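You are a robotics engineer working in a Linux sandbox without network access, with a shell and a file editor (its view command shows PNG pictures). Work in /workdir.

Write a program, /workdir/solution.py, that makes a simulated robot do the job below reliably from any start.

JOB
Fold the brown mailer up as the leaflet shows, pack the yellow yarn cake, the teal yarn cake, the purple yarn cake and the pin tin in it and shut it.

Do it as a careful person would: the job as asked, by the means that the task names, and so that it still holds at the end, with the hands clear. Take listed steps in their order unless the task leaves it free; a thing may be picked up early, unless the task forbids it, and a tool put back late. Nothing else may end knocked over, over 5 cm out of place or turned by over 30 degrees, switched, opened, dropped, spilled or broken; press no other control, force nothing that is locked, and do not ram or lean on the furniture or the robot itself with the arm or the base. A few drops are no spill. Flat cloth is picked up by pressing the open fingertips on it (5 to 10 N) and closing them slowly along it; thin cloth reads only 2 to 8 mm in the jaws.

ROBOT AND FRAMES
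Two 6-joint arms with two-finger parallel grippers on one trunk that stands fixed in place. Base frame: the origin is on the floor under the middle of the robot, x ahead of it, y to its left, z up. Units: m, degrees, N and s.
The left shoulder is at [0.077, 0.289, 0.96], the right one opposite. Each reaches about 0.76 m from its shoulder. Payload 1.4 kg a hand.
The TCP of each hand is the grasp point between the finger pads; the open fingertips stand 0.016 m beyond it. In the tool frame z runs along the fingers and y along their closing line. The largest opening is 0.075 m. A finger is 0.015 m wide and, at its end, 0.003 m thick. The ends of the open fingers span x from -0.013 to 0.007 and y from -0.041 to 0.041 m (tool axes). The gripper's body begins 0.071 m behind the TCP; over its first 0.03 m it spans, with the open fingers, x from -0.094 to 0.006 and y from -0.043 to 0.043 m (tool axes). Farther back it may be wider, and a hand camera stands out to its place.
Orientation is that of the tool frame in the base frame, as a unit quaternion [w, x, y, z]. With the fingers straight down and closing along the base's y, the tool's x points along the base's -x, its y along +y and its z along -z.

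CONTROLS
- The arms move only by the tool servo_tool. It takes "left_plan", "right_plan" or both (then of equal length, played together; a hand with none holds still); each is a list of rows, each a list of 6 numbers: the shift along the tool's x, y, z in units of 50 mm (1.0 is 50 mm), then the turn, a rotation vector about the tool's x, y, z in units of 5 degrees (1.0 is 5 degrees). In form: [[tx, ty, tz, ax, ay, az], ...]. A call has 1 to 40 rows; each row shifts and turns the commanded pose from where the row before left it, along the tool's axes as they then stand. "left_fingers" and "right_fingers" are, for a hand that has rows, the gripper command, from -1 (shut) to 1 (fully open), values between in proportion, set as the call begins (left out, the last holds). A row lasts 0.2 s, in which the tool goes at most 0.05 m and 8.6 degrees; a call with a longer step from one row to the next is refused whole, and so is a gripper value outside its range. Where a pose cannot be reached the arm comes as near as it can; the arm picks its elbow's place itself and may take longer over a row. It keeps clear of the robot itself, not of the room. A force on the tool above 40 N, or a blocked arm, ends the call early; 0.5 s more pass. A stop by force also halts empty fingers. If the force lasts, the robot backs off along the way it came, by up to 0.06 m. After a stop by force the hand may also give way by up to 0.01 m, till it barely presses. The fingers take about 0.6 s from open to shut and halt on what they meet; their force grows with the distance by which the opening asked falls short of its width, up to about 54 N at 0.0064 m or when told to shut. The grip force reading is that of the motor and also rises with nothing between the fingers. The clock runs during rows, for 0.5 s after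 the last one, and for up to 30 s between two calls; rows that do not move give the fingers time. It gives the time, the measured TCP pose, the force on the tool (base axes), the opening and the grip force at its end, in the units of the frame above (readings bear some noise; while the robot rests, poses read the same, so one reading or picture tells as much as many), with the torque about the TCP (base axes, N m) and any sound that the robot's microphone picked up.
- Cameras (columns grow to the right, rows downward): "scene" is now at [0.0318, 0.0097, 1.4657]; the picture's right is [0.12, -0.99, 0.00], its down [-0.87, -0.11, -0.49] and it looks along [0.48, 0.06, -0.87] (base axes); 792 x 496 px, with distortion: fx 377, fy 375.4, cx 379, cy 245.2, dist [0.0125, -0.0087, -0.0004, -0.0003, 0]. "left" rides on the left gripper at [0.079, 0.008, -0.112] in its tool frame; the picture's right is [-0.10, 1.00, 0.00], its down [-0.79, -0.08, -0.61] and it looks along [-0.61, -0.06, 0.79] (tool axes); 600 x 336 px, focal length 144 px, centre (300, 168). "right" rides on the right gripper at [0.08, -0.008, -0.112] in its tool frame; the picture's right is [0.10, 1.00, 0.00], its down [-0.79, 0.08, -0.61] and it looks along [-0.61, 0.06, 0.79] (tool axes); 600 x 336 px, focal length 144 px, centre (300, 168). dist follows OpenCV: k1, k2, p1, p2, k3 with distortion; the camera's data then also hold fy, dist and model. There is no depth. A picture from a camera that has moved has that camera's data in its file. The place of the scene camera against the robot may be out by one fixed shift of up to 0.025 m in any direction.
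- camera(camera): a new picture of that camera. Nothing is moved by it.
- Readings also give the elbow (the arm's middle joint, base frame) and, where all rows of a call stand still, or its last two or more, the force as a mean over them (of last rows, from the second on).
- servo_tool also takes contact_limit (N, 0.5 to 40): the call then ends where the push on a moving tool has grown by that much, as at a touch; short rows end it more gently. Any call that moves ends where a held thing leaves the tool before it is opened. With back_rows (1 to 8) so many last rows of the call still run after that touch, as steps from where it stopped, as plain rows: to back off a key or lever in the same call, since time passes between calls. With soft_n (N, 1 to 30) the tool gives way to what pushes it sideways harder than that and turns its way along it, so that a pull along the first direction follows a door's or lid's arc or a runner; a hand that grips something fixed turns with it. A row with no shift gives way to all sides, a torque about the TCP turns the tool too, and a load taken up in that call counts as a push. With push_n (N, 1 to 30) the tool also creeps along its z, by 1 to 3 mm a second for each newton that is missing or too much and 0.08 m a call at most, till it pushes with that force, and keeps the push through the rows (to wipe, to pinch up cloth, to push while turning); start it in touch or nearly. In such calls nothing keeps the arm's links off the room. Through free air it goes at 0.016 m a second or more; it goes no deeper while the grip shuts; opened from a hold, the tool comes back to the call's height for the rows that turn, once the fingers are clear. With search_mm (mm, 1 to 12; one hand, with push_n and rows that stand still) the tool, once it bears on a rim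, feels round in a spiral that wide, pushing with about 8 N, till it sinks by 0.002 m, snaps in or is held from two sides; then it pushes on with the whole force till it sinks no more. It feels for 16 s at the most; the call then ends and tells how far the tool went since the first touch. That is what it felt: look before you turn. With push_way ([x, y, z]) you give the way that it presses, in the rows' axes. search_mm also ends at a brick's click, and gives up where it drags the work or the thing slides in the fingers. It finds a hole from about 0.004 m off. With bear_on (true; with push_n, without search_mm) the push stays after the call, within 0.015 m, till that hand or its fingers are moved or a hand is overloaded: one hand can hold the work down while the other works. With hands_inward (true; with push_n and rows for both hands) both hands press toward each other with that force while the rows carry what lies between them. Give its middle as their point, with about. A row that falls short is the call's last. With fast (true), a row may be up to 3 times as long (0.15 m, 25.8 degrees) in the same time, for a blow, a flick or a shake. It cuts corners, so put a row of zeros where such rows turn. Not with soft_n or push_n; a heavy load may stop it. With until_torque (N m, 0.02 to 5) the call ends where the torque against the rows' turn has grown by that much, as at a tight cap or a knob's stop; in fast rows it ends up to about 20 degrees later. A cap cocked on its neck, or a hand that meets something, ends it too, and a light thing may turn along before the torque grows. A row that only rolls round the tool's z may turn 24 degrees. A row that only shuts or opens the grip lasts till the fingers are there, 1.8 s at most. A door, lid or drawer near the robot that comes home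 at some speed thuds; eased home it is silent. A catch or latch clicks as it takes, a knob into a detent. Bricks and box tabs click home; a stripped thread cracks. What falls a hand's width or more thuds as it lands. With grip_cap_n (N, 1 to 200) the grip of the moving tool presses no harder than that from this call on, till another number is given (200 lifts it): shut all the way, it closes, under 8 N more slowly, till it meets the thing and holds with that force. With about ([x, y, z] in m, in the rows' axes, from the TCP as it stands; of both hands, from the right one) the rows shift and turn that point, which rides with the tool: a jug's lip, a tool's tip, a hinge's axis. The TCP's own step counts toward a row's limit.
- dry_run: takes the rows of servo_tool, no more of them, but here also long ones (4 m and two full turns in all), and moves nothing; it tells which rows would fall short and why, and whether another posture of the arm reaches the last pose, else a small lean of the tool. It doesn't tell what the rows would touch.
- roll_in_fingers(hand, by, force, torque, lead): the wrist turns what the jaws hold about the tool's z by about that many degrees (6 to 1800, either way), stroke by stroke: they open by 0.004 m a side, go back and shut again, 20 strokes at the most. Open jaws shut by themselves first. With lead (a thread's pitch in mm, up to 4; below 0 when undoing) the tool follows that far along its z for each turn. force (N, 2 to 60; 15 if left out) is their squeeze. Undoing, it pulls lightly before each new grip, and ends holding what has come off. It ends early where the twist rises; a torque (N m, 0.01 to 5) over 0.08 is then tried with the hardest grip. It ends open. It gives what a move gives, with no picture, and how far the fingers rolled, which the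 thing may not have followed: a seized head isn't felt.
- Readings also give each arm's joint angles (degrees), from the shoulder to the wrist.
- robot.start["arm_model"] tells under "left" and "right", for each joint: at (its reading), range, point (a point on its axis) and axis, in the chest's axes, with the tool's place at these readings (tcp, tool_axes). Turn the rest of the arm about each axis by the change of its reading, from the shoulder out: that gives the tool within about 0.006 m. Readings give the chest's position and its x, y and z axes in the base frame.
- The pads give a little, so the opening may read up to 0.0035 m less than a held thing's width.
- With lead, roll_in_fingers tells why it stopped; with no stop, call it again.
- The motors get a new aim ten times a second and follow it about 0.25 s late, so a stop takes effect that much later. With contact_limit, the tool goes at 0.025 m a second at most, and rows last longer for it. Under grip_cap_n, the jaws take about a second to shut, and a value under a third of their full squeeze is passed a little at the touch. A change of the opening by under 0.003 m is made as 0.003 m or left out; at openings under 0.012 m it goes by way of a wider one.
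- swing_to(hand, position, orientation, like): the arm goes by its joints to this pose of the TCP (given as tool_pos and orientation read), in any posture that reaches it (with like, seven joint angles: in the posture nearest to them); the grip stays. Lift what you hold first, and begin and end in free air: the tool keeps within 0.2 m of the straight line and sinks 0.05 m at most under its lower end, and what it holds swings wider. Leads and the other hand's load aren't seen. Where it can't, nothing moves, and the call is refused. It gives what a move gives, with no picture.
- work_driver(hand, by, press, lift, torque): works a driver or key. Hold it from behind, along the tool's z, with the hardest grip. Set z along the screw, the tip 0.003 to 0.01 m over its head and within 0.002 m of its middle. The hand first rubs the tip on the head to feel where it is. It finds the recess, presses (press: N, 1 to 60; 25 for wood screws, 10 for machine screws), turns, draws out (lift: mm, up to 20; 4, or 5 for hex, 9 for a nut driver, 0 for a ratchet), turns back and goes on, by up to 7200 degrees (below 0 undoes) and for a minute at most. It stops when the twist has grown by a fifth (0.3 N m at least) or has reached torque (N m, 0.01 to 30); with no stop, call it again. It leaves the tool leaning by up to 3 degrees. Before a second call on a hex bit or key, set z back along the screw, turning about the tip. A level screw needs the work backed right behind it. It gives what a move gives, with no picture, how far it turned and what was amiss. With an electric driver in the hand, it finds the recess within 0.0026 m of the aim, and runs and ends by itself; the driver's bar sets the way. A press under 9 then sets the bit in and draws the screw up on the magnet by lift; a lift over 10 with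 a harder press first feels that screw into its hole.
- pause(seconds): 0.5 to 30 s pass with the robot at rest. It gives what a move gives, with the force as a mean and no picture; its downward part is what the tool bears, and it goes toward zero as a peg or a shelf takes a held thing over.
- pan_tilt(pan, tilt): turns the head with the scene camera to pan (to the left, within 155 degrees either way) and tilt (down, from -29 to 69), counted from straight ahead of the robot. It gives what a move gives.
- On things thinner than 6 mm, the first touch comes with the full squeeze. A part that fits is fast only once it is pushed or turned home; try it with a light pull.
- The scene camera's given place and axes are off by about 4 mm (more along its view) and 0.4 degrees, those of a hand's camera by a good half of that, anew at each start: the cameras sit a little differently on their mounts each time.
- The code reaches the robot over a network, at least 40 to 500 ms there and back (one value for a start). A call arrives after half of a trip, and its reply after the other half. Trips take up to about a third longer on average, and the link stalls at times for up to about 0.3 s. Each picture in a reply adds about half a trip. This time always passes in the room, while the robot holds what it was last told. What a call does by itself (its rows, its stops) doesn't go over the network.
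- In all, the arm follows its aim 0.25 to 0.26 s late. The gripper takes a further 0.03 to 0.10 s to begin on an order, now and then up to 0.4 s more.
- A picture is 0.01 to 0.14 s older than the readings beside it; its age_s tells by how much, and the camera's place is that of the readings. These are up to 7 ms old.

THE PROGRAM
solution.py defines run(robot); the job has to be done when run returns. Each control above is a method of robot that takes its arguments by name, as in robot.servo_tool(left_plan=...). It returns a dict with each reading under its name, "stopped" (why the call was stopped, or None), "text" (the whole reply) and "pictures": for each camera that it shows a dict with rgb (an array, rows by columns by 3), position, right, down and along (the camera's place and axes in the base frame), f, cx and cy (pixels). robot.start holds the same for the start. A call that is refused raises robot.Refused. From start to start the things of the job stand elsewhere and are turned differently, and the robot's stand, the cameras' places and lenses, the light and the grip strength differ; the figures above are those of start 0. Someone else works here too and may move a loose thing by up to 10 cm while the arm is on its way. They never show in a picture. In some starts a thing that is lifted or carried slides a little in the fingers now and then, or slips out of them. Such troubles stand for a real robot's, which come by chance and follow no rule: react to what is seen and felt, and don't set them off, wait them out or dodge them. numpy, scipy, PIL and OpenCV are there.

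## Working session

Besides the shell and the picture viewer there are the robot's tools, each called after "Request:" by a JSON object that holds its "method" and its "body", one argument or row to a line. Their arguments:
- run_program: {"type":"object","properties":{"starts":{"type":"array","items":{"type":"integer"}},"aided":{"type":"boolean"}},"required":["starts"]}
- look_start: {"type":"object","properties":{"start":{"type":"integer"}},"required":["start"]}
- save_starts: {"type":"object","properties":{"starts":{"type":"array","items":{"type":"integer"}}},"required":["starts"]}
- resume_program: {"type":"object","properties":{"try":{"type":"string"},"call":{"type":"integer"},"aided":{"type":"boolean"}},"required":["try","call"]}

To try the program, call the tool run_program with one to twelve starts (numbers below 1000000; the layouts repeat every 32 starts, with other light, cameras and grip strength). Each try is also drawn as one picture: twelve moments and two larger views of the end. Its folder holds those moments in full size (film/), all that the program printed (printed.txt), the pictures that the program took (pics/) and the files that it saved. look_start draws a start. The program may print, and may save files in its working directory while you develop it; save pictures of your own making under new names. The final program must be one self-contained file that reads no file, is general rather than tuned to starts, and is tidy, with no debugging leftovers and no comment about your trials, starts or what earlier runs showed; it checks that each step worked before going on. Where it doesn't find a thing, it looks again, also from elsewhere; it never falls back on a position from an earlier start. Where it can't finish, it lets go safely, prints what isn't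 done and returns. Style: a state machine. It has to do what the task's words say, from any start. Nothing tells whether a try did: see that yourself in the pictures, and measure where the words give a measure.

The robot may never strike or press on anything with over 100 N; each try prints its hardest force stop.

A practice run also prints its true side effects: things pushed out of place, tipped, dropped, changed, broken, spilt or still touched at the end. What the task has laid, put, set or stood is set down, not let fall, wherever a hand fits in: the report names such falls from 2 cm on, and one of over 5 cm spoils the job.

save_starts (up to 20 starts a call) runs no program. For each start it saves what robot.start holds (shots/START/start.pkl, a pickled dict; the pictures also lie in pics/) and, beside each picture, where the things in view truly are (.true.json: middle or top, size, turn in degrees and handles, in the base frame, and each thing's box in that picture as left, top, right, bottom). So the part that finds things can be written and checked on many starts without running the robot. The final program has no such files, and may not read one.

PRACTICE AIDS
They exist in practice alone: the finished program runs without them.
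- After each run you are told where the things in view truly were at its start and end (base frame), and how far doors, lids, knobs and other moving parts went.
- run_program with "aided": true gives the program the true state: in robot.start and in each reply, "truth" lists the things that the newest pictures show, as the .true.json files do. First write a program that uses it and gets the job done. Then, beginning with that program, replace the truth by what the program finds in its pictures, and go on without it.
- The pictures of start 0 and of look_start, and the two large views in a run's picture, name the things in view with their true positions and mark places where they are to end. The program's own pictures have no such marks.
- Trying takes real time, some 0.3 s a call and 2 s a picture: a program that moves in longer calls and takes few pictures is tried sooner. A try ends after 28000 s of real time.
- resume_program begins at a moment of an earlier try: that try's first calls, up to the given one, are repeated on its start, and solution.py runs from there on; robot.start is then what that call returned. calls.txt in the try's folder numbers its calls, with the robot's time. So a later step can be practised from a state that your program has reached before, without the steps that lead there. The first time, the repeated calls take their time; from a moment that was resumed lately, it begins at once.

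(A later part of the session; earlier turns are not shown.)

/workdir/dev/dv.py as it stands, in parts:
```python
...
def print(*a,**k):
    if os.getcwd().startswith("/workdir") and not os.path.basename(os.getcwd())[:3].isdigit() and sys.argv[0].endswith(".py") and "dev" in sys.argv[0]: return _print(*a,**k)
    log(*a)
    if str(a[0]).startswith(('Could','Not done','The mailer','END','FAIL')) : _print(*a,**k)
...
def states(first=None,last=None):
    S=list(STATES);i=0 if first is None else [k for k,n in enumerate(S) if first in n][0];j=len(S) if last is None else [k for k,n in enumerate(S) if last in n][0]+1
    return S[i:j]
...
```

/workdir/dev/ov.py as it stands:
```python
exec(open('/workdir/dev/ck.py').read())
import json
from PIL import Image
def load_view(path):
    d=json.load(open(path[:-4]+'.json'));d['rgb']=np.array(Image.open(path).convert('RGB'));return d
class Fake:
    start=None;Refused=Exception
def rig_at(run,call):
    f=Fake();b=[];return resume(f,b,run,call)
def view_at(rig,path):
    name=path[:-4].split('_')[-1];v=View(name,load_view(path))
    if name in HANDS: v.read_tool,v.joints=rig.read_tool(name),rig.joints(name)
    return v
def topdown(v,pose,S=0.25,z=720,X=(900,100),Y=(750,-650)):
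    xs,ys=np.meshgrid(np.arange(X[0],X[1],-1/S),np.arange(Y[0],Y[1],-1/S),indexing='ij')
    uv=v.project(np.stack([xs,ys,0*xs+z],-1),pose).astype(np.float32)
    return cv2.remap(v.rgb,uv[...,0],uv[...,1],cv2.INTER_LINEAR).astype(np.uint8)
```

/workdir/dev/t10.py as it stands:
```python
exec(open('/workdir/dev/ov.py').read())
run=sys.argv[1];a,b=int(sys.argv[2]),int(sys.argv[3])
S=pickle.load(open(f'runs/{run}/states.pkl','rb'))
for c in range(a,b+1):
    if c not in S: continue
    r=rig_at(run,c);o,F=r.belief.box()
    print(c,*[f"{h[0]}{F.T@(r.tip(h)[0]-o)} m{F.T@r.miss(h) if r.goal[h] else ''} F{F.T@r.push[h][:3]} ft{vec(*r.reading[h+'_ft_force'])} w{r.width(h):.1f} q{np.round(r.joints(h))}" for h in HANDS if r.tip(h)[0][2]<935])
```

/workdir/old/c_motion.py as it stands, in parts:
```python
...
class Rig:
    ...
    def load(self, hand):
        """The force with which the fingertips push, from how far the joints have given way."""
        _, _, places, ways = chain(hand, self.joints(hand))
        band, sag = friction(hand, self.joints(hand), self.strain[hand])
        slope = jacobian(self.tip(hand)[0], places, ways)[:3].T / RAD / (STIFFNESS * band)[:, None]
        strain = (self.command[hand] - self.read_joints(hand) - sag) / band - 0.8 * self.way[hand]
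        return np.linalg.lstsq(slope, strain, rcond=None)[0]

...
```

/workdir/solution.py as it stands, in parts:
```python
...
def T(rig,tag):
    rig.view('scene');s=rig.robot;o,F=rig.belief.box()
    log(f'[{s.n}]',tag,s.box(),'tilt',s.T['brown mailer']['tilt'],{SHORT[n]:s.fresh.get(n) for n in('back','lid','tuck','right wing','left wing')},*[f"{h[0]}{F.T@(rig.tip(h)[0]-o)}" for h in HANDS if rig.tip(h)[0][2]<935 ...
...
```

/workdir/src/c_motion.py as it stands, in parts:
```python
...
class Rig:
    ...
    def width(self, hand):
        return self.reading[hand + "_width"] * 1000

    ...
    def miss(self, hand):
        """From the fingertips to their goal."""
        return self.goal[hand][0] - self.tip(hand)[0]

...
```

```bash
cd /workdir && python3 dev/t10.py 148_start227 613 648 | cut -c1-330 | sed 's/ q\[[^]]*\]//g; s/ ft\[[^]]*\]//g' | grep '\['; echo; python3 dev/t10.py 148_start227 665 698 | sed 's/ q\[[^]]*\]//g; s/ ft\[[^]]*\]//g'| grep '\['; echo; python3 dev/t10.py 148_start217 653 684 | sed 's/ q\[[^]]*\]//g; s/ ft\[[^]]*\]//g'| grep '\['
```

```text
614 l[ 54.2   3.  187.2] m[0.8 2.5 0.5] F[0. 0. 0.] w40.1
617 l[ 55.5   6.  188.1] m[-0.5 -0.5 -0.4] F[0. 0. 0.] w40.1
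618 l[ 54.5   4.2 188.2] m[ 0.5  1.2 -0.6] F[0. 0. 0.] w2.1
619 l[ 60.1   5.5 186.4] m[-6.1  0.   1.3] F[ 0.  0. -6.] w2.1
620 l[ 60.6   5.2 186.5] m[-6.6  0.2  1.2] F[ 0.  0. -6.] w2.1 r[  74.4 -157.3  114.5] m[2.1 3.  3. ] F[0. 0. 0.] w0.0
621 l[ 60.6   5.2 186.5] m[-6.6  0.2  1.2] F[ 0.  0. -6.] w2.1 r[  69.  -116.6  117.9] m[ 3.5  2.3 -0.4] F[0. 0. 0.] w0.0
622 l[ 60.7   5.2 186.3] m[-6.7  0.3  1.4] F[ 0.  0. -6.] w2.1 r[  59.7 -117.9  119.9] m[ 2.4 -1.1 -2.4] F[0. 0. 0.] w0.0
624 l[ 60.8   5.  186.3] m[-6.8  0.4  1.4] F[ 0.  0. -6.] w2.1 r[  63.6 -118.5  117.4] m[-1.5 -0.5  0.1] F[0. 0. 0.] w0.0
625 l[ 60.7   5.  186.3] m[-6.7  0.5  1.4] F[ 0.  0. -6.] w2.1 r[  37.  -118.4  117.8] m[ 8.3 -0.4 -0.3] F[-0.6  0.3  0. ] w0.0
627 l[ 60.8   4.9 186.3] m[-6.8  0.6  1.4] F[ 0.  0. -6.] w2.1 r[  46.7 -119.1  117.2] m[-1.5  0.3  0.3] F[-0.6  0.3  0. ] w0.0
628 l[ 60.7   4.9 186.3] m[-6.7  0.6  1.4] F[ 0.  0. -6.] w2.1 r[  19.6 -107.9  117.8] m[10.8 -2.  -0.3] F[-0.5  0.9  0. ] w0.0
629 l[ 61.3   4.8 186.3] m[-7.3  0.7  1.4] F[ 0.  0. -6.] w2.1 r[  30.5 -111.1  118.9] m[-0.1  1.2 -1.4] F[-0.5  0.9  0. ] w0.0
630 l[ 61.7   4.7 186.3] m[-7.7  0.8  1.4] F[ 0.  0. -6.] w2.1 r[ 16.3 -90.2 121.6] m[ 5.9 -3.7 -4.1] F[-0.   1.5  0. ] w0.0
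633 l[ 61.5   4.8 186.4] m[-7.5  0.7  1.3] F[ 0.  0. -6.] w2.1 r[ 24.4 -93.5 121.9] m[-2.2 -0.4 -4.4] F[-0.   1.5  0. ] w0.0
634 l[ 61.5   4.7 186.4] m[-7.5  0.8  1.3] F[ 0.  0. -6.] w2.1 r[ 28.2 -71.8 125.5] m[-3.6 -2.8 -8. ] F[ 1.   1.7 -0. ] w0.0
636 l[ 61.4   4.7 186.4] m[-7.4  0.8  1.3] F[ 0.  0. -6.] w2.1 r[ 25.4 -74.1 120.2] m[-0.8 -0.5 -2.7] F[ 1.   1.7 -0. ] w0.0
637 l[ 62.1   4.5 186.4] m[-8.1  0.9  1.3] F[ 0.  0. -6.] w2.1 r[ 44.9 -61.1 128.3] m[ -9.3   0.6 -10.8] F[ 2.3  1.  -0. ] w0.0
641 l[ 62.2   4.5 186.1] m[-8.2  1.   1.5] F[ 0.  0. -6.] w2.1 r[ 36.7 -59.2 119.7] m[-1.1 -1.2 -2.2] F[ 2.3  1.  -0. ] w0.0
642 l[ 62.2   4.3 186.1] m[-8.2  1.2  1.5] F[ 0.  0. -6.] w2.1 r[  29.5 -111.   117.5] m[ 0.   2.1 -0. ] F[0. 0. 0.] w0.0
643 l[ 62.    4.2 186.2] m[-8.   1.3  1.5] F[ 0.  0. -6.] w2.1 r[  19.  -140.6  183.1] m[-2.7  2.8 -3.3] F[0. 0. 0.] w0.0
644 l[ 61.9   4.2 186.2] m[-7.9  1.3  1.5] F[ 0.  0. -6.] w2.1
645 l[ 59.9   0.6 191.1] m[ 2.   3.6 -4.9] F[0. 0. 0.] w2.1
646 l[ 62.2   1.3 189.6] m[-0.2  2.9 -3.4] F[0. 0. 0.] w30.0

667 l[ 54.2   3.1 185.3] m[1.2 2.4 2.4] F[0. 0. 0.] w40.1
670 l[ 56.8   3.4 189.1] m[-1.4  2.1 -1.5] F[0. 0. 0.] w40.1
671 l[ 56.6   2.8 189.1] m[-1.3  2.7 -1.4] F[0. 0. 0.] w2.1
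672 l[ 55.8   3.8 187.6] m[-1.8  1.7  0.1] F[ 0.  0. -6.] w2.1
673 l[ 55.8   3.7 187.7] m[-1.8  1.8  0. ] F[ 0.  0. -6.] w2.1 r[  74.7 -154.6  114.7] m[1.8 0.3 2.8] F[0. 0. 0.] w0.0
674 l[ 55.8   3.6 187.6] m[-1.8  1.9  0. ] F[ 0.  0. -6.] w2.1 r[  69.2 -115.7  118. ] m[ 3.2  1.4 -0.5] F[0. 0. 0.] w0.0
675 l[ 55.8   3.6 187.6] m[-1.8  1.9  0. ] F[ 0.  0. -6.] w2.1 r[  59.  -118.2  119.3] m[ 3.  -0.8 -1.8] F[0. 0. 0.] w0.0
676 l[ 55.7   3.7 187.6] m[-1.7  1.8  0. ] F[ 0.  0. -6.] w2.1 r[  62.6 -120.8  118.6] m[-0.6  1.8 -1.1] F[0. 0. 0.] w0.0
677 l[ 55.6   3.7 187.7] m[-1.6  1.8 -0. ] F[ 0.  0. -6.] w2.1 r[  37.8 -119.1  118.1] m[ 7.4  0.3 -0.6] F[-0.6  0.3  0. ] w0.0
678 l[ 55.6   3.7 187.7] m[-1.6  1.8 -0. ] F[ 0.  0. -6.] w2.1 r[  47.  -118.9  118.8] m[-1.8 -0.  -1.3] F[-0.6  0.3  0. ] w0.0
679 l[ 55.7   3.6 187.7] m[-1.7  1.8 -0. ] F[ 0.  0. -6.] w2.1 r[  18.3 -112.1  113.6] m[12.1  2.2  3.9] F[-0.5  0.9  0. ] w0.0
681 l[ 55.6   3.7 187.7] m[-1.6  1.8  0. ] F[ 0.  0. -6.] w2.1 r[  30.  -110.7  115.2] m[0.4 0.8 2.3] F[-0.5  0.9  0. ] w0.0
682 l[ 56.1   3.7 187.7] m[-2.1  1.8  0. ] F[ 0.  0. -6.] w2.1 r[ 15.6 -89.8 121.5] m[ 6.6 -4.1 -4. ] F[-0.   1.5  0. ] w0.0
685 l[ 56.    3.7 187.7] m[-2.   1.8  0. ] F[ 0.  0. -6.] w2.1 r[ 21.  -93.2 118.6] m[ 1.2 -0.7 -1.1] F[-0.   1.5  0. ] w0.0
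686 l[ 56.1   3.6 187.7] m[-2.1  1.9  0. ] F[ 0.  0. -6.] w2.1 r[ 26.8 -71.4 124. ] m[-2.3 -3.2 -6.5] F[ 1.   1.7 -0. ] w0.0
687 l[ 56.    3.7 187.6] m[-2.   1.8  0. ] F[ 0.  0. -6.] w2.1 r[ 22.7 -75.  115.4] m[1.8 0.3 2.1] F[ 1.   1.7 -0. ] w0.0
688 l[ 59.    3.6 187.5] m[-5.   1.9  0.1] F[ 0.  0. -6.] w2.1 r[ 43.8 -63.4 125.4] m[-8.1  2.9 -7.9] F[ 2.3  1.  -0. ] w0.0
691 l[ 58.8   3.6 187.5] m[-4.8  1.9  0.2] F[ 0.  0. -6.] w2.1 r[ 33.7 -60.5 115.5] m[1.9 0.  2. ] F[ 2.3  1.  -0. ] w0.0
692 l[ 58.6   3.5 187.6] m[-4.6  2.   0.1] F[ 0.  0. -6.] w2.1 r[  30.6 -111.2  117.3] m[-1.   2.2  0.2] F[0. 0. 0.] w0.0
693 l[ 58.4   3.5 187.5] m[-4.4  2.   0.1] F[ 0.  0. -6.] w2.1 r[  20.1 -139.7  184.2] m[-3.8  1.9 -4.3] F[0. 0. 0.] w0.0
694 l[ 58.3   3.4 187.4] m[-4.3  2.1  0.2] F[ 0.  0. -6.] w2.1
695 l[ 57.3   2.4 189.2] m[ 1.   1.  -1.8] F[0. 0. 0.] w2.1
696 l[ 62.2   1.8 192.8] m[-3.9  1.6 -5.4] F[0. 0. 0.] w30.0

655 l[ 53.    6.3 183.7] m[ 1.5 -0.8  4. ] F[0. 0. 0.] w39.9
657 l[ 54.5   5.4 188.6] m[-0.1  0.1 -1. ] F[0. 0. 0.] w39.9
658 l[ 55.    5.6 188.6] m[-0.5 -0.1 -0.9] F[0. 0. 0.] w2.0
659 l[ 61.2   6.8 187.1] m[-7.2 -1.4  0.6] F[ 0.  0. -6.] w2.0
660 l[ 62.    6.6 187.2] m[-8.  -1.1  0.5] F[ 0.  0. -6.] w2.0 r[  75.8 -152.4  115.4] m[ 0.6 -1.9  2.1] F[0. 0. 0.] w0.0
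661 l[ 62.1   6.7 187.2] m[-8.1 -1.2  0.5] F[ 0.  0. -6.] w2.0 r[  71.1 -113.1  118.9] m[ 1.4 -1.2 -1.4] F[0. 0. 0.] w0.0
662 l[ 62.2   6.6 187.2] m[-8.2 -1.1  0.5] F[ 0.  0. -6.] w2.0 r[  61.8 -119.4  118.8] m[ 0.3  0.4 -1.3] F[0. 0. 0.] w0.0
663 l[ 62.1   6.5 187.2] m[-8.1 -1.1  0.5] F[ 0.  0. -6.] w2.0 r[  48.  -120.3  119.4] m[-2.8  1.4 -1.9] F[-0.6  0.3  0. ] w0.0
665 l[ 62.    6.5 187.2] m[-8.  -1.   0.5] F[ 0.  0. -6.] w2.0 r[  45.3 -118.9  117.3] m[-0.   0.   0.2] F[-0.6  0.3  0. ] w0.0
666 l[ 61.8   6.6 187.3] m[-7.8 -1.1  0.4] F[ 0.  0. -6.] w2.0 r[  29.1 -110.8  118.8] m[ 1.3  1.  -1.3] F[-0.5  0.9  0. ] w0.0
667 l[ 62.4   6.4 187.2] m[-8.4 -1.   0.5] F[ 0.  0. -6.] w2.0 r[ 15.  -87.4 119.1] m[ 7.2 -6.5 -1.6] F[-0.   1.5  0. ] w0.0
669 l[ 62.5   6.5 187.2] m[-8.5 -1.   0.4] F[ 0.  0. -6.] w2.0 r[ 20.2 -93.7 116.2] m[ 2.  -0.2  1.3] F[-0.   1.5  0. ] w0.0
670 l[ 62.5   6.5 187.1] m[-8.5 -1.   0.5] F[ 0.  0. -6.] w2.0 r[ 29.  -68.3 125.2] m[-4.5 -6.4 -7.7] F[ 1.   1.7 -0. ] w0.0
671 l[ 62.5   6.4 187. ] m[-8.5 -0.9  0.6] F[ 0.  0. -6.] w2.0 r[ 24.5 -76.1 116.5] m[0.1 1.5 1. ] F[ 1.   1.7 -0. ] w0.0
672 l[ 64.9   6.3 186.8] m[-10.9  -0.8   0.9] F[ 0.  0. -6.] w2.0 r[ 48.  -58.5 128.1] m[-12.4  -2.  -10.6] F[ 2.3  1.  -0. ] w0.0
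676 l[ 65.2   6.2 186.7] m[-11.2  -0.8   1. ] F[ 0.  0. -6.] w2.0 r[ 35.1 -60.2 117.1] m[ 0.5 -0.3  0.4] F[ 2.3  1.  -0. ] w0.0
677 l[ 65.3   6.1 186.7] m[-11.3  -0.6   1. ] F[ 0.  0. -6.] w2.0 r[  30.7 -108.7  118.5] m[-1.1 -0.3 -1. ] F[0. 0. 0.] w0.0
678 l[ 65.1   6.1 186.7] m[-11.1  -0.6   1. ] F[ 0.  0. -6.] w2.0 r[  21.3 -137.8  183.4] m[-5.  -0.  -3.5] F[0. 0. 0.] w0.0
679 l[ 65.1   6.  186.7] m[-11.1  -0.5   1. ] F[ 0.  0. -6.] w2.0
680 l[ 66.1   4.5 191.4] m[-1.   1.5 -4.7] F[0. 0. 0.] w2.0
681 l[ 65.8   4.5 191. ] m[-0.7  1.5 -4.3] F[0. 0. 0.] w30.0
```

```bash
cd /workdir && for r in runs/148_* runs/144_*; do echo $r; grep -v "every row" $r/log.txt | sed -n '/>> fold the left wing/,/>> fold the tuck/p' | grep -v "tow" | cut -c1-110 | grep -E ">>|Lw|Rw|Could" ; done
```

```text
runs/148_start212
[559] t1295 >> fold the left wing
  [587] box[422. -12.  -2.] e[-6.8  5.2  0.8] Lw:84/84 lid:?/2
Could not fold the left wing: the left wing stands at 84 degrees only
[603] t1395 >> fold the left wing
  [636] box[428. -15.   0.] e[-6.1  4.5  0.3] Lw:86/87
[650] t1497 >> fold the right wing
  [683] box[408. -25.  -1.] e[-6.5  4.8  0.8] Rw:87/88
[684] t1571 >> fold the tuck flap
runs/148_start215
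[514] t1096 >> fold the left wing
  [543] box[404. -18.   0.] e[-3.8 -0.6  0.1] Lw:82/80 tuck:?/-3
Could not fold the left wing: the left wing stands at 80 degrees only
[544] t1159 >> fold the left wing
  [574] box[416. -15.   0.] e[-3.7 -0.9 -0.4] Lw:86/83
[587] t1250 >> fold the right wing
  [618] box[435. -26.   1.] e[-4.1  0.1 -0.4] Rw:80/84
Could not fold the right wing: the right wing stands at 84 degrees only
[632] t1342 >> fold the right wing
  [659] box[422. -25.   0.] e[-3.2  0.1 -0.6] Rw:87/87
[670] t1426 >> fold the tuck flap
runs/148_start217
[578] t1174 >> fold the left wing
  [606] box[404.  -6.  -1.] e[-0.9 -0.3  0.3] Lw:81/83
Could not fold the left wing: the left wing stands at 83 degrees only
[607] t1233 >> fold the left wing
  [638] box[413.  -4.   0.] e[-0.6 -0.9 -0.6] Lw:88/89
[653] t1324 >> fold the right wing
  [684] box[416. -22.   1.] e[ 0.5 -0.7  0. ] Rw:27/28
Could not fold the right wing: the right wing stands at 28 degrees only
[696] t1411 >> fold the right wing
  [726] box[414. -23.   0.] e[ 0.2 -0.3 -0.3] Rw:83/84
Could not fold the right wing: the right wing stands at 84 degrees only
[739] t1498 >> fold the right wing
  [769] box[411. -19.   1.] e[-0.1 -0.7  0.1] Rw:85/86
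[785] t1588 >> fold the tuck flap
runs/148_start222
[553] t1244 >> fold the left wing
  [583] box[406. -13.   1.] e[-5.3 -0.8 -0.2] Lw:85/86
Could not fold the left wing: the left wing stands at 86 degrees only
[584] t1311 >> fold the left wing
  [619] box[409. -12.   1.] e[-5.8 -0.9 -0.1] Lw:89/90
[620] t1386 >> fold the right wing
  [648] box[412. -11.   1.] e[-5.8 -0.5  0.7] Rw:90/91
[649] t1451 >> fold the tuck flap
runs/148_start227
[530] t1070 >> fold the left wing
  [562] box[399. -20.  -1.] e[ 1.9 -2.  -0.4] Lw:85/86
[563] t1134 >> fold the right wing
  [596] box[412. -27.  -1.] e[ 2.3 -1.7 -0.3] Rw:24/22
Could not fold the right wing: the right wing stands at 22 degrees only
[612] t1227 >> fold the right wing
Could not fold the right wing: the right wing stands at 22 degrees only
[665] t1325 >> fold the right wing
  [699] box[402. -16.   0.] e[ 2.2 -1.9  0.2] tuck:2/0 Rw:20/19
Could not fold the right wing: the right wing stands at 19 degrees only
[700] t1390 >> fold the right wing
  [727] box[413. -21.   0.] e[ 2.1 -2.   0.2] tuck:-0/-2 Rw:91/91
[740] t1474 >> fold the tuck flap
runs/148_start231
[591] t1234 >> fold the left wing
  [622] box[409. -20.  -2.] e[-1.8  0.8  0.8] Lw:84/84
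Could not fold the left wing: the left wing stands at 84 degrees only
[623] t1298 >> fold the left wing
  [653] box[412. -18.  -2.] e[-1.3  0.5  0.8] Lw:87/88
[654] t1361 >> fold the right wing
  [684] box[419. -21.  -1.] e[-1.1  1.3  0.2] Rw:87/88
[700] t1454 >> fold the tuck flap
runs/148_start238
[517] t1139 >> fold the left wing
  [546] box[367. -17.   0.] e[-7.   0.  -0.1] Lw:94/96 lid:?/-0
[547] t1203 >> fold the right wing
  [574] box[366. -18.   0.] e[-7.  -0.7  0.4] Rw:98/99
[590] t1296 >> fold the tuck flap
runs/148_start255
[570] t1110 >> fold the left wing
  [600] box[413. -19.  -1.] e[-8.2 -1.1 -0.3] Lw:82/83
Could not fold the left wing: the left wing stands at 83 degrees only
[601] t1169 >> fold the left wing
  [633] box[416. -17.  -2.] e[-8.8 -1.3  0.2] Lw:86/87
[634] t1230 >> fold the right wing
  [664] box[417. -17.  -2.] e[-9.1 -1.4  0. ] Rw:85/86
[665] t1289 >> fold the tuck flap
runs/144_start203
[507] t1092 >> fold the left wing
  [536] box[409. -22.  -1.] e[-11.1   2.8   0.6] Lw:85/86
Could not fold the left wing: the left wing stands at 86 degrees only
[537] t1152 >> fold the left wing
Could not fold the left wing: the left wing stands at 86 degrees only
  [571] box[415. -21.  -1.] e[-9.6  2.6  0.6] Rw:17/16
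[571] t1217 >> fold the left wing
[618] t1309 >> fold the right wing
  [645] box[412. -21.   1.] e[-10.8   3.2  -0.1] Rw:89/89
[646] t1367 >> fold the tuck flap
runs/144_start206
[513] t1189 >> fold the left wing
  [540] box[418. -25.  -1.] e[-14.1   2.    0.4] Lw:88/88
[541] t1251 >> fold the right wing
  [567] box[426. -28.   0.] e[-12.6   2.8  -0.4] Rw:89/90
[581] t1342 >> fold the tuck flap
runs/144_start211
[543] t1295 >> fold the left wing
  [575] box[394. -17.   0.] e[ 3.9 -1.8  0.4] Lw:89/88
[576] t1366 >> fold the right wing
  [607] box[396. -16.   2.] e[ 3.8 -2.7 -0.1] Rw:85/87
[608] t1437 >> fold the tuck flap
runs/144_start215
runs/144_start217
runs/144_start219
[542] t1268 >> fold the left wing
  [571] box[404. -17.  -1.] e[-1.9  0.8  0.6] Lw:87/86
Could not fold the left wing: the left wing stands at 86 degrees only
[572] t1334 >> fold the left wing
  [601] box[403. -18.  -1.] e[-1.8  1.   0.4] Lw:90/88 lid:?/0
[602] t1401 >> fold the right wing
  [630] box[403. -18.   0.] e[-1.6  0.6 -0.4] Rw:88/88
[631] t1467 >> fold the tuck flap
```

```bash
cd /workdir && cp -r src old/src_0650 && cat dev/t31.py dev/t32.py dev/t33.py; echo ----; cat dev/t14.py | head -70; echo ----; cat dev/ed.py; cat dev/ov.py | head -40
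```

```text
exec(open('/workdir/dev/looks.py').read())
run=sys.argv[1];h=sys.argv[2]
for c in range(int(sys.argv[3]),int(sys.argv[4])):
    if c not in snaps(run): continue
    r=rig_from(run,c);s=Site.__new__(Site);s.__dict__.update(r.site);q=r.joints(h);at,R,pl,w=chain(h,q,r.belief[h]);p=at+R@TIP
    print(c,q.round(),'tip',p.round(),'J',*pl[2:].round(),'leaf',s.off_leaflet(pl[2:]).round(),round(s.off_leaflet(p+HULL@R.T).min()),vec(*r.reading[h+'_ft_force']))
print(s.corner,rotvec(s.axes))
exec(open('/workdir/dev/looks.py').read())
for run in sys.argv[1:]:
    L=open(f'runs/{run}/log.txt').read();st=[(int(a),b) for a,b in re.findall(r'\[(\d+)\] t\d+ >> (.*)',L)];best={}
    for c in sorted(snaps(run)):
        r=rig_from(run,c)
        if not r.site: continue
        s=Site.__new__(Site);s.__dict__.update(r.site);name=[b for a,b in st if a<=c][-1]
        for h in HANDS:
            at,R,pl,w=chain(h,r.joints(h),r.belief[h]);p=at+R@TIP
            v=(round(s.off_leaflet(p+HULL@R.T).min()),round(s.off_leaflet(pl[2:]).min()),c,h)
            best[name]=min(best.get(name,v),v)
    print(run,{k:v for k,v in best.items() if v[0]<35 or v[1]<100})
exec(open('/workdir/dev/looks.py').read())
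for run in sys.argv[1:]:
    L=open(f'runs/{run}/log.txt').read();st=[(int(a),b) for a,b in re.findall(r'\[(\d+)\] t\d+ >> (.*)',L)];prev=None;pc=0
    for c in sorted(snaps(run)):
        T=pickle.loads(snaps(run)[c])[1]
        if 'leaflet' not in T: continue
        v=(*(vec(*T['leaflet']['centre'][:2])*1000).round(),T['leaflet']['yaw'])
        if v!=prev: print(run,c,[b for a,b in st if a<=c][-1],vec(*v));prev=v
----
exec(open('/workdir/dev/ov.py').read())
# overlays: run, (call, pic) ...
run=sys.argv[1];ims=[]
S=pickle.load(open(f'runs/{run}/states.pkl','rb'))
for a in sys.argv[2:]:
    c,p=a.split(':');c=int(c)
    r=rig_at(run,c);v=view_at(r,f'runs/{run}/pics/{int(p):03d}_scene.png')
    im=overlay(r,v,4)[440:1360,1000:2200]
    cv2.putText(im,a,(5,25),0,0.9,(255,0,0),2);ims.append(cv2.resize(im,None,fx=.75,fy=.75,interpolation=cv2.INTER_AREA))
while len(ims)%2: ims.append(0*ims[0])
Image.fromarray(np.vstack([np.hstack(ims[i:i+2]) for i in range(0,len(ims),2)])).save('dev/m.png')
----
def sub(f,a,b,n=1):
    f='/workdir/src/'+f if '/' not in f else f
    s=open(f).read();assert s.count(a)>=1,(f,a);assert n==0 or s.count(a)==n,(f,a,s.count(a));open(f,'w').write(s.replace(a,b))
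def between(f,a,b,new):
    f='/workdir/src/'+f if '/' not in f else f
    s=open(f).read();i=s.index(a);j=s.index(b,i) if b else len(s);open(f,'w').write(s[:i]+new+s[j:])
exec(open('/workdir/dev/ck.py').read())
import json
from PIL import Image
def load_view(path):
    d=json.load(open(path[:-4]+'.json'));d['rgb']=np.array(Image.open(path).convert('RGB'));return d
class Fake:
    start=None;Refused=Exception
def rig_at(run,call):
    f=Fake();b=[];return resume(f,b,run,call)
def view_at(rig,path):
    name=path[:-4].split('_')[-1];v=View(name,load_view(path))
    if name in HANDS: v.read_tool,v.joints=rig.read_tool(name),rig.joints(name)
    return v
def topdown(v,pose,S=0.25,z=720,X=(900,100),Y=(750,-650)):
    xs,ys=np.meshgrid(np.arange(X[0],X[1],-1/S),np.arange(Y[0],Y[1],-1/S),indexing='ij')
    uv=v.project(np.stack([xs,ys,0*xs+z],-1),pose).astype(np.float32)
    return cv2.remap(v.rgb,uv[...,0],uv[...,1],cv2.INTER_LINEAR).astype(np.uint8)
```

```bash
cd /workdir && cat src/a_base.py; python3 dev/t10.py 148_start231 440 462 | cut -c1-250; grep -v "every row" runs/148_start231/log.txt | sed -n '/roll the left wall/,/pack the first/p' | cut -c1-250
```

```text
"""Fold the brown mailer as its leaflet shows, pack three yarn cakes and the pin tin, shut it.

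Lengths are in millimetres and angles in degrees unless a name says otherwise.  The box frame
has its origin on the table under the middle of the mailer's floor, x towards the lid, y to the left.
"""
import itertools
import re

import cv2
import numpy as np
from scipy.spatial.transform import Rotation

HANDS = ("left", "right")
SIDE = {"left": 1, "right": -1}
OTHER = {"left": "right", "right": "left"}
RAD = np.pi / 180
UP = np.array([0.0, 0.0, 1.0])
DOWN = np.diag([-1.0, 1.0, -1.0])


class Failure(Exception):
    """A step did not work and could not be made good."""


# ---------------------------------------------------------------- geometry

def vec(*values):
    return np.array(values, float)


def unit(v):
    return np.asarray(v, float) / np.linalg.norm(v)


def turn(rotvec):
    """Rotation matrix of a rotation vector in degrees."""
    return cv2.Rodrigues(np.asarray(rotvec, float) * RAD)[0]


def rotvec(matrix):
    return Rotation.from_matrix(matrix).as_rotvec() / RAD


def rx(angle):
    return turn((angle, 0, 0))


def ry(angle):
    return turn((0, angle, 0))


def rz(angle):
    return turn((0, 0, angle))


def wrap(angle):
    return (angle + 180) % 360 - 180


def blend(a, b, share):
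    """The pose that lies this share of the way from pose a to pose b."""
    return a[0] + (b[0] - a[0]) * share, a[1] @ turn(rotvec(a[1].T @ b[1]) * share)


# ---------------------------------------------------------------- arm kinematics

JOINT_POINTS = vec((60, 300, 960), (80, 300, 960), (80, 300, 1224), (325, 300, 1284),
                   (399, 300, 1323.5), (434.3, 300, 1284), (565.3, 300, 1240))
JOINT_ZERO = vec(0, 0, 90, 0, 90, 0)
JOINT_LOW = vec(-145, -85, 30, -84, 8, -114)
JOINT_HIGH = vec(170, 115, 172, 84, 172, 114)
JOINT_AXES = {s: vec((0, 0, -s), (0, 1, 0), (0, 1, 0), (0, 1, 0), (0, 0, s), (-s, 0, 0)) for s in (1, -1)}
LINK_WAYS = np.array([unit(JOINT_POINTS[j + 1] - JOINT_POINTS[j]) for j in (1, 2, 3)])
EXACT_ARM = np.zeros(15)
TIP = vec(0, 0, 16)  # the end of the shut fingers in the tool frame


def chain(hand, joints, errors=EXACT_ARM):
    """Tool place, tool axes, joint places and joint axes.

    errors holds the joints' offsets (6), the mount's shift and turn (6) and the links' stretch (3).
    """
    points = JOINT_POINTS.copy()
    points[2:5] += np.cumsum(LINK_WAYS * errors[12:15, None], axis=0)
    points[5:] += points[4] - JOINT_POINTS[4]
    points[:, 1] *= SIDE[hand]
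    axes = JOINT_AXES[SIDE[hand]]
    angles = joints + errors[:6] - JOINT_ZERO
    frame = turn(errors[9:12])
    shift = points[0] - frame @ points[0] + errors[6:9]
    places, ways = np.empty((6, 3)), np.empty((6, 3))
    for j in range(6):
        places[j], ways[j] = frame @ points[j] + shift, frame @ axes[j]
        frame = frame @ turn(axes[j] * angles[j])
        shift = places[j] - frame @ points[j]
    return frame @ points[6] + shift, frame @ vec((0, 0, 1), (0, 1, 0), (-1, 0, 0)), places, ways


def jacobian(point, places, ways):
    """Shift (mm) and turn (degrees) of a point on the tool for a degree of each joint."""
    return np.vstack([np.cross(ways, point - places).T * RAD, ways.T])


def solve_arm(hand, pose, seed=None, errors=EXACT_ARM):
    """Joint angles for a pose of the fingertips, and by how much they miss it (the place counts most)."""
    place, axes = pose
    if seed is None:
        bearing = np.arctan2(SIDE[hand] * place[1] - 300, place[0] - 60) / RAD
        seed = vec(-bearing, 45, 90, 45, 90, 0)
    joints, weight = seed.copy(), vec(1, 1, 1, 0.7, 0.7, 0.7)
    for _ in range(40):
        at, frame, places, ways = chain(hand, joints, errors)
        at = at + frame @ TIP
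        miss = np.r_[place - at, rotvec(axes @ frame.T)] * weight
        slope = jacobian(at, places, ways) * weight[:, None]
        pull = slope.T @ miss
        slope[:, ((joints <= JOINT_LOW) & (pull < 0)) | ((joints >= JOINT_HIGH) & (pull > 0))] = 0
        step = np.linalg.solve(slope.T @ slope + (0.002 + 0.02 * np.linalg.norm(miss)) * np.eye(6), slope.T @ miss)
        if np.abs(step).max() < 0.003:
            break
        joints = np.clip(joints + step * min(1, 12 / np.abs(step).max()), JOINT_LOW, JOINT_HIGH)
    return joints, np.linalg.norm(miss)


# ---------------------------------------------------------------- the mailer

CARD = 3.0


def build_panels():
    """Each panel of the flat blank: its parent, its crease (point and axis) and its outline."""
    def whole(half):
        return half + [(x, -y) for x, y in half[::-1]]

    table = {
        "floor": (None, (0, 0), (0, 1), whole([(-54, 98.2), (54, 98.2)])),
        "front": ("floor", (-54, 0), (0, 1),
                  whole([(-97.5, 2), (-100, 7.5), (-106.5, 10.5), (-106.5, 95), (-54, 95)])),
        "back": ("floor", (54, 0), (0, -1), whole([(54, 95), (107, 95)])),
        "lid": ("back", (107, 0), (0, -1), whole([(107, 87.2), (211.5, 87.2)])),
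        "tuck": ("lid", (211.5, 0), (0, -1), whole([(211.5, 82), (238, 82), (248, 79.3), (255.3, 72), (258, 62)])),
    }
    ear = [(57, 95), (57, 140), (61, 144), (90, 144), (102.5, 122), (105, 95)]
    tabbed = [(51.5, 158.1), (48.5, 208.5), (38, 208.5), (37, 212), (19, 212), (18, 208.5)]
    wing = [(109, 87.2), (111, 97), (120, 109), (135, 122), (155, 131), (191, 131), (205, 87.2)]
    for hand, s in SIDE.items():
        for name, parent, crease, outline in (
                ("outer", "floor", 98.2, [(-54, 98.2), (-54, 151.3), (54, 151.3), (54, 98.2)]),
                ("rim", hand + " outer", 151.3, [(-51.5, 151.3), (-51.5, 158.1), (51.5, 158.1), (51.5, 151.3)]),
                ("inner", hand + " rim", 158.1, tabbed + [(-x, y) for x, y in tabbed[::-1]]),
                ("front ear", "front", 95, [(-x, y) for x, y in ear]),
                ("back ear", "back", 95, ear),
                ("wing", "lid", 87.2, wing)):
            table[f"{hand} {name}"] = (parent, (0, s * crease), (s, 0), [(x, s * y) for x, y in outline])
    return {name: (parent, vec(*point, CARD / 2), vec(*axis, 0), vec(*outline))
            for name, (parent, point, axis, outline) in table.items()}


PANELS = build_panels()
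CREASES = [name for name in PANELS if name != "floor"]


def panel_frames(angles):
    """For each panel, the turn and shift that take it from the flat blank to its folded place."""
    frames = {"floor": (np.eye(3), np.zeros(3))}
    for name in CREASES:
        parent, point, axis, _ = PANELS[name]
        frame, shift = frames[parent]
        fold = frame @ turn(axis * angles.get(name, 0))
        frames[name] = fold, shift + frame @ point - fold @ point
    return frames


def on_panel(angles, name, x, y, z=CARD / 2):
    """Where a point of the flat blank lies in the box frame when the creases stand at these angles."""
    frame, shift = panel_frames(angles)[name]
    return frame @ vec(x, y, z) + shift
440 l[ -0.1 120.7  68. ] m[ 0.1 10.8 -5.4] F[-0.  -2.   0.1] ft[-1.1  0.6 -2.7] w40.4 q[ 15.  30. 150. -56.  65.  39.] r[ -5.6 -94.3  42.3] m[-0.9 -3.3 -1.3] F[ 0.  0. -7.] ft[0.6 1.5 8.3] w9.5 q[ 43.  30. 146. -44. 124.  21.]
441 l[ -3.2 104.6  65.5] m[ 3.2  8.9 -1. ] F[-0.  -3.  -0.6] ft[-1.6  2.7 -3.3] w40.4 q[ 19.  29. 149. -53.  70.  40.] r[ -5.6 -94.3  42.3] m[-0.9 -3.3 -1.3] F[ 0.  0. -7.] ft[0.6 1.3 7.9] w9.5 q[ 43.  30. 146. -44. 124.  21.]
442 l[-3.9 97.6 60.8] m[3.9 7.3 1.6] F[ 0.  -5.  -3.5] ft[-1.3  5.1  0.1] w40.4 q[ 22.  28. 147. -47.  75.  38.] r[ -5.6 -94.4  42.3] m[-0.9 -3.2 -1.3] F[ 0.  0. -7.] ft[-0.3  1.4  8.4] w9.5 q[ 43.  30. 146. -44. 124.  21.]
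443 l[-4.2 93.6 54.4] m[4.2 4.4 4. ] F[ 0.  -2.9 -5.4] ft[-0.1  2.6 -0.1] w40.5 q[ 27.  25. 144. -37.  84.  36.] r[ -5.6 -94.4  42.3] m[-0.9 -3.2 -1.3] F[ 0.  0. -7.] ft[0.  1.4 7. ] w9.5 q[ 43.  30. 146. -44. 124.  21.]
444 l[-6.  92.4 46.7] m[6.  2.9 6.5] F[-0.  -0.7 -6.1] ft[0.9 0.1 1.4] w40.6 q[ 31.  25. 140. -29.  91.  33.] r[ -5.6 -94.3  42.4] m[-0.9 -3.3 -1.4] F[ 0.  0. -7.] ft[ 0.4  0.6 10.2] w9.5 q[ 43.  30. 146. -44. 124.  21.]
445 l[-6.  94.4 39.7] m[ 6.  -1.9  8.4] F[-0.   1.7 -5.9] ft[-1.4  1.4  5.7] w33.8 q[ 35.  26. 135. -20. 101.  31.] r[ -5.6 -94.3  42.4] m[-0.9 -3.3 -1.4] F[ 0.  0. -7.] ft[-0.3  2.   7.7] w9.5 q[ 43.  30. 146. -44. 124.  21.]
446 l[-4.8 94.8 35.1] m[ 4.8 -5.   6.9] F[ 0.   3.  -4.1] ft[-1.3  0.4  2.7] w26.9 q[ 38.  28. 130. -13. 107.  30.] r[ -5.7 -93.8  42.2] m[-0.8 -3.8 -1.2] F[ 0.  0. -7.] ft[0.3 0.9 9.3] w9.5 q[ 42.  30. 146. -44. 124.  21.]
447 l[-4.9 94.3 33.7] m[ 4.9 -4.4  2.7] F[ 0.   2.5 -1.7] ft[-2.6  2.1  2.9] w19.2 q[ 40.  29. 128.  -9. 111.  29.] r[ -5.9 -92.8  41.9] m[-0.6 -4.8 -0.9] F[ 0.  0. -7.] ft[1.7 1.6 6.9] w9.5 q[ 43.  30. 146. -44. 124.  21.]
448 l[-4.4 92.1 34.7] m[4.4 2.7 0.9] F[ 0.  0. -5.] ft[-3.6  5.4  5.8] w16.2 q[ 40.  30. 125.  -5. 112.  29.] r[ -5.9 -93.5  41.8] m[-0.6 -4.1 -0.8] F[ 0.  0. -7.] ft[ 0.9 -1.   8.8] w9.5 q[ 42.  30. 146. -44. 124.  21.]
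449 l[-4.3 91.8 34.8] m[4.3 3.  0.8] F[ 0.  0. -5.] ft[-3.5  4.3  6.4] w15.9 q[ 40.  30. 125.  -5. 111.  29.] r[ -4.4 -94.4  43. ] m[-1.5  0.9 -1.2] F[0. 0. 0.] ft[ 0.5 -0.6 -4.2] w9.5 q[ 42.  30. 146. -45. 124.  21.]
450 l[-3.9 90.8 35. ] m[3.9 4.  0.6] F[ 0.  0. -5.] ft[-2.2  4.5  6.7] w15.9 q[ 40.  30. 125.  -5. 111.  29.] r[ -4.5 -93.1  43.8] m[-1.5 -0.4 -2. ] F[0. 0. 0.] ft[-0.2 -0.5 -3.5] w30.5 q[ 42.  29. 146. -44. 124.  21.]
451 l[-3.6 90.5 35. ] m[3.6 4.3 0.6] F[ 0.  0. -5.] ft[-2.7  4.3  6.1] w15.6 q[ 40.  30. 125.  -5. 111.  29.] r[ -1.9 -90.8 134. ] m[-4.  -2.7 -8.3] F[0. 0. 0.] ft[ 0.4  0.5 -2.3] w30.5 q[ 42.   8. 143. -21. 124.  20.]
452 l[-3.4 90.2 35.1] m[3.4 4.6 0.5] F[ 0.  0. -5.] ft[-1.7  4.4  5.9] w15.3 q[ 40.  30. 125.  -5. 111.  29.]
   ![0] None ['heard: click, click']
453 l[-0.5 97.3 38.1] m[ 0.5  3.3 -5.9] F[  0.   0. -13.] ft[-0.6  1.7 17.1] w18.0 q[ 50.  46.  99.  28. 136.  28.]
454 l[ 0.3 97.  39.3] m[-0.3  2.6 -6.3] F[ 0.  0. -6.] ft[ 1.7 -5.3  6.2] w17.7 q[ 49.  42. 105.  20. 134.  27.]
455 l[-2.7 98.8 30.8] m[ 2.7 -0.2  3. ] F[ 0.  0. -1.] ft[ 1.3 -3.7 -1.9] w29.7 q[ 46.  39. 111.  14. 128.  28.]
456 l[-7.6 97.6 26.6] m[ 7.6 -2.8  9. ] F[ 0.  0. -2.] ft[ 1.6 -1.3 -2.8] w20.7 q[ 40.  31. 125.  -5. 112.  28.]
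457 l[-9.6 98.8 26.4] m[ 9.6 -4.   9.2] F[ 0.  0. -5.] ft[ 2.2 -2.8 -0.4] w8.7 q[ 40.  31. 125.  -5. 111.  28.]
458 l[-4.5 95.3 29.5] m[4.5 5.4 2.7] F[  0.   0. -13.] ft[-1.   5.5 16. ] w21.9 q[ 49.  46. 100.  27. 133.  30.]
   ![0] stopped in row 2 (left hand): the force on the tool passed its limit at 40 N (the readings are from after the stop); the commanded pose is now the measured one ['stopped in row 2 (left hand): the force on the tool passed its limit at 40 N (th
459 l[-4.4 92.5 27.9] m[0. 0. 0.] F[ 0.  0. -6.] ft[1.3 1.8 3.1] w23.4 q[ 49.  46. 100.  27. 133.  31.]
460 l[-1.9 91.2 31.3] m[-2.5  1.3 -3.5] F[0. 0. 0.] ft[0.9 0.  0.2] w22.8 q[ 49.  46.  99.  27. 133.  31.]
461 l[-0.6 91.8 30.8] m[-3.8  0.7 -2.9] F[0. 0. 0.] ft[-1.4  2.8  4.1] w43.7 q[ 49.  46.  99.  26. 134.  31.]
462 l[-25.8  75.7  91.9] m[-1.   2.1  0.6] F[0. 0. 0.] ft[ 0.4  0.9 -2. ] w43.8 q[ 53.  38.  96.  42. 133.  35.]
[427] t916 >> roll the left wall over
  [435] box[402. -17.  -1.] e[-1.4  0.7  0.7] front:90/90 back:88/90
   ![453] None ['heard: click, click']
   ![459] stopped in row 2 (left hand): the force on the tool passed its limit at 40 N (the readings are from after the stop); the commanded pose is now the measured one ['stopped in row 2 (left hand): the force on the tool passed its limit at 40 N (
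Could not roll the left wall over: stopped in row 2 (left hand): the force on the tool passed its limit at 40 N (the readings are from after the stop); the commanded pose is now the measured one
  [465] box[403. -23.  -1.] e[-1.6  0.5 -0.1] Lo:90/48 Lr:92/0 Lfe:90/90 Lbe:?/85
[465] t995 >> roll the left wall over
  [473] box[402. -25.  -1.] e[-1.2  0.8 -0.1] Ri:88/90
  [503] box[399. -19.  -2.] e[-1.5  1.   0.6] Lo:90/89 Lr:92/86 Rr:91/90 Li:?/90 Lbe:?/90
  [504] box[399. -19.  -2.] e[-1.6  1.2  0.6] Lr:92/90
[504] t1075 >> pack the first thing
```

```bash
cd /workdir && cat > dev/t34.py <<'E'
exec(open('/workdir/dev/ov.py').read())
for run in sys.argv[1:]:
    L=open(f'runs/{run}/log.txt').read()
    S=pickle.load(open(f'runs/{run}/states.pkl','rb'))
    st=[(int(a),b) for a,b in re.findall(r'\[(\d+)\] t\d+ >> (.*)',L)]
    for (a,n),(b,_) in zip(st,st[1:]):
        if 'roll' not in n: continue
        h='left' if 'left' in n else 'right';out=[]
        for c in range(a,b):
            if c not in S: continue
            r=rig_at(run,c);o,F=r.belief.box();p=F.T@r.push[h][:3]
            if abs(p[2]+5)<.01 and abs(p[1])<.01 and abs(r.push[h][3:]).max()>1: out.append(f"{c}:{F.T@r.miss(h)} w{r.width(h):.0f}")
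            if abs(p[2]+13)<.01: out.append(f"| tw z{r.miss(h)[2]:.0f} w{r.width(h):.0f} F{np.linalg.norm(r.reading[h+'_ft_force']):.0f} c{r.clicks} |")
        print(run,h,out[0],*out[-3:])
E
python3 dev/t34.py $(cd runs; ls -d 148_* 144_start20* 144_start211 144_start219) 2>&1 | cut -c1-220
```

```text
   ![0] None ['heard: click, click']
144_start203 right 368:[ 1.2 -2.6  0.7] w15 | tw z1 w20 F14 c2 | 377:[8.3 3.8 7.4] w9 | tw z3 w23 F16 c2 |
   ![0] None ['heard: click, click']
144_start203 left 418:[3.3 1.9 2.3] w16 | tw z3 w20 F16 c2 | 427:[ 7.6 -6.1  9.2] w9 | tw z6 w23 F17 c2 |
   ![0] None ['heard: click, click']
144_start206 right 362:[ 1.5 -3.9 -0.9] w15 | tw z0 w19 F15 c2 | 371:[8.2 2.6 6.2] w9 | tw z4 w22 F15 c2 |
   ![0] None ['heard: click, click']
144_start206 left 413:[1.1 1.9 1.8] w13 | tw z2 w20 F14 c2 | 423:[ 9.6 -8.1  9.9] w9 | tw z5 w22 F16 c2 |
   ![0] None ['heard: click, click']
144_start211 right 378:[-0.4  2.2  2.7] w8 | tw z-0 w19 F16 c2 | 387:[7.8 5.3 7.4] w9 | tw z6 w23 F16 c2 |
   ![0] None ['heard: click, click']
144_start211 left 429:[3.9 0.1 3.2] w17 | tw z-2 w20 F16 c2 | 438:[10.2 -7.9 10. ] w9 | tw z5 w23 F15 c2 |
   ![0] None ["right hand out of reach, approached as far as the arm can: row 5 (row 5: the arm would meet the robot's body; short by 0.003 m and 1.0 degrees)"]
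   ![0] None ["right hand out of reach, approached as far as the arm can: row 1 (row 1: the arm would meet the robot's body; short by 0.017 m and 7.0 degrees)"]
   ![0] None ["right hand out of reach, approached as far as the arm can: row 1 (row 1: the arm would meet the robot's body; short by 0.009 m and 6.0 degrees)"]
   ![0] None ["right hand out of reach, approached as far as the arm can: row 5 (row 5: the arm would meet the robot's body; short by 0.006 m and 3.0 degrees)"]
   ![0] None ["right hand out of reach, approached as far as the arm can: row 1 (row 1: the arm would meet the robot's body; short by 0.015 m and 6.0 degrees)", 'heard: click, click']
   ![0] None ["right hand out of reach, approached as far as the arm can: row 1 (row 1: the arm would meet the robot's body; short by 0.006 m and 5.0 degrees)"]
   ![0] None ["right hand out of reach, approached as far as the arm can: row 4 (row 4: the arm would meet the robot's body; short by 0.004 m and 2.0 degrees)"]
   ![0] None ["right hand out of reach, approached as far as the arm can: row 1 (row 1: the arm would meet the robot's body; short by 0.014 m and 6.0 degrees)"]
   ![0] None ["right hand out of reach, approached as far as the arm can: row 1 (row 1: the arm would meet the robot's body; short by 0.006 m and 5.0 degrees)"]
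144_start219 right 376:[ 2.8 -2.4  1.5] w15 | tw z3 w10 F16 c0 | 392:[8.6 4.  6.4] w8 | tw z6 w11 F10 c2 |
   ![0] None ['heard: click, click']
144_start219 left 433:[ 2.8 -0.3  0.9] w12 | tw z1 w20 F14 c2 | 442:[ 7.8 -5.   7.8] w9 | tw z5 w22 F16 c2 |
   ![0] None ['heard: click, click']
148_start212 right 399:[ 1.3 -2.2  1.2] w15 | tw z2 w21 F15 c2 | 408:[5.8 1.8 6.8] w9 | tw z4 w22 F16 c2 |
   ![0] None ['heard: click, click']
148_start212 left 450:[4.5 3.6 4.3] w17 | tw z2 w20 F17 c2 | 459:[ 9.9 -3.8 10.1] w9 | tw z7 w22 F16 c2 |
   ![0] None ['heard: click, click']
148_start215 right 362:[ 1.9 -1.3 -1. ] w15 | tw z-4 w18 F16 c2 | 371:[8.4 4.2 5.7] w9 | tw z6 w22 F14 c2 |
   ![0] None ['heard: click, click']
148_start215 left 410:[0.7 3.2 1.1] w15 | tw z1 w20 F15 c2 | 419:[ 6.5 -3.6  8.5] w9 | tw z4 w23 F16 c2 |
   ![0] None ['heard: click, click']
148_start217 right 431:[ 2.7 -1.5  1.3] w15 | tw z-4 w18 F15 c2 | 440:[9.1 4.2 7.6] w9 | tw z8 w23 F13 c2 |
   ![0] None ['heard: click, click']
148_start217 left 476:[ 2.6  1.9 -0.1] w16 | tw z-9 w18 F16 c2 | 485:[ 7.2 -7.4  6.6] w9 | tw z2 w23 F15 c2 |
   ![0] None ['heard: click, click']
148_start222 right 397:[ 3.7 -3.1  1.1] w16 | tw z-4 w18 F16 c2 | 406:[11.4  5.6 10.5] w9 | tw z6 w23 F18 c2 |
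   ![0] None ['heard: click, click']
148_start222 left 446:[4.7 2.5 1.1] w16 | tw z0 w20 F15 c2 | 455:[10.8 -4.8  8.9] w9 | tw z2 w23 F18 c2 |
   ![0] None ['heard: click, click']
148_start227 right 372:[3.3 0.4 2.3] w16 | tw z-1 w21 F15 c2 | 381:[8.4 7.7 6.4] w9 | tw z5 w24 F14 c2 |
   ![0] None ['heard: click, click']
148_start227 left 423:[4.3 3.5 1.9] w16 | tw z0 w22 F15 c2 | 432:[ 7.8 -3.5  7.7] w9 | tw z6 w24 F15 c2 |
   ![0] None ['heard: click, click']
148_start231 right 397:[ 4.2 -3.6  1.5] w16 | tw z-6 w17 F15 c2 | 406:[10.4  4.2  7.8] w9 | tw z5 w22 F15 c2 |
   ![0] None ['heard: click, click']
   ![0] stopped in row 2 (left hand): the force on the tool passed its limit at 40 N (the readings are from after the stop); the commanded pose is now the measured one ['stopped in row 2 (left hand): the force on the too
148_start231 left 448:[4.4 2.7 0.9] w16 | tw z-6 w18 F17 c2 | 457:[ 9.6 -4.   9.2] w9 | tw z3 w22 F17 c2 |
148_start231 left 486:[10.4 -6.3  8.9] w9 | tw z0 w21 F18 c2 | 496:[ 8.2 -4.5  9.1] w9 | tw z4 w22 F16 c2 |
   ![0] None ['heard: click, click']
148_start238 right 345:[ 4.2 -2.   1.6] w16 | tw z-5 w17 F16 c2 | 354:[10.5  4.3  9.1] w9 | tw z6 w22 F16 c2 |
   ![0] None ['heard: click, click']
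148_start238 left 398:[5.9 2.1 3.2] w17 | tw z-1 w20 F16 c2 | 407:[ 9.5 -4.8  9.8] w9 | tw z3 w22 F16 c2 |
   ![0] None ['heard: click, click']
148_start255 right 399:[ 1.2 -2.9  1.9] w15 | tw z4 w21 F16 c2 | 408:[8.3 3.7 8.8] w9 | tw z6 w23 F17 c2 |
   ![0] None ['heard: click, click']
148_start255 left 450:[2.6 1.1 0.3] w12 | tw z0 w20 F15 c2 | 459:[ 8.2 -6.9  8.5] w9 | tw z3 w22 F16 c2 |
```

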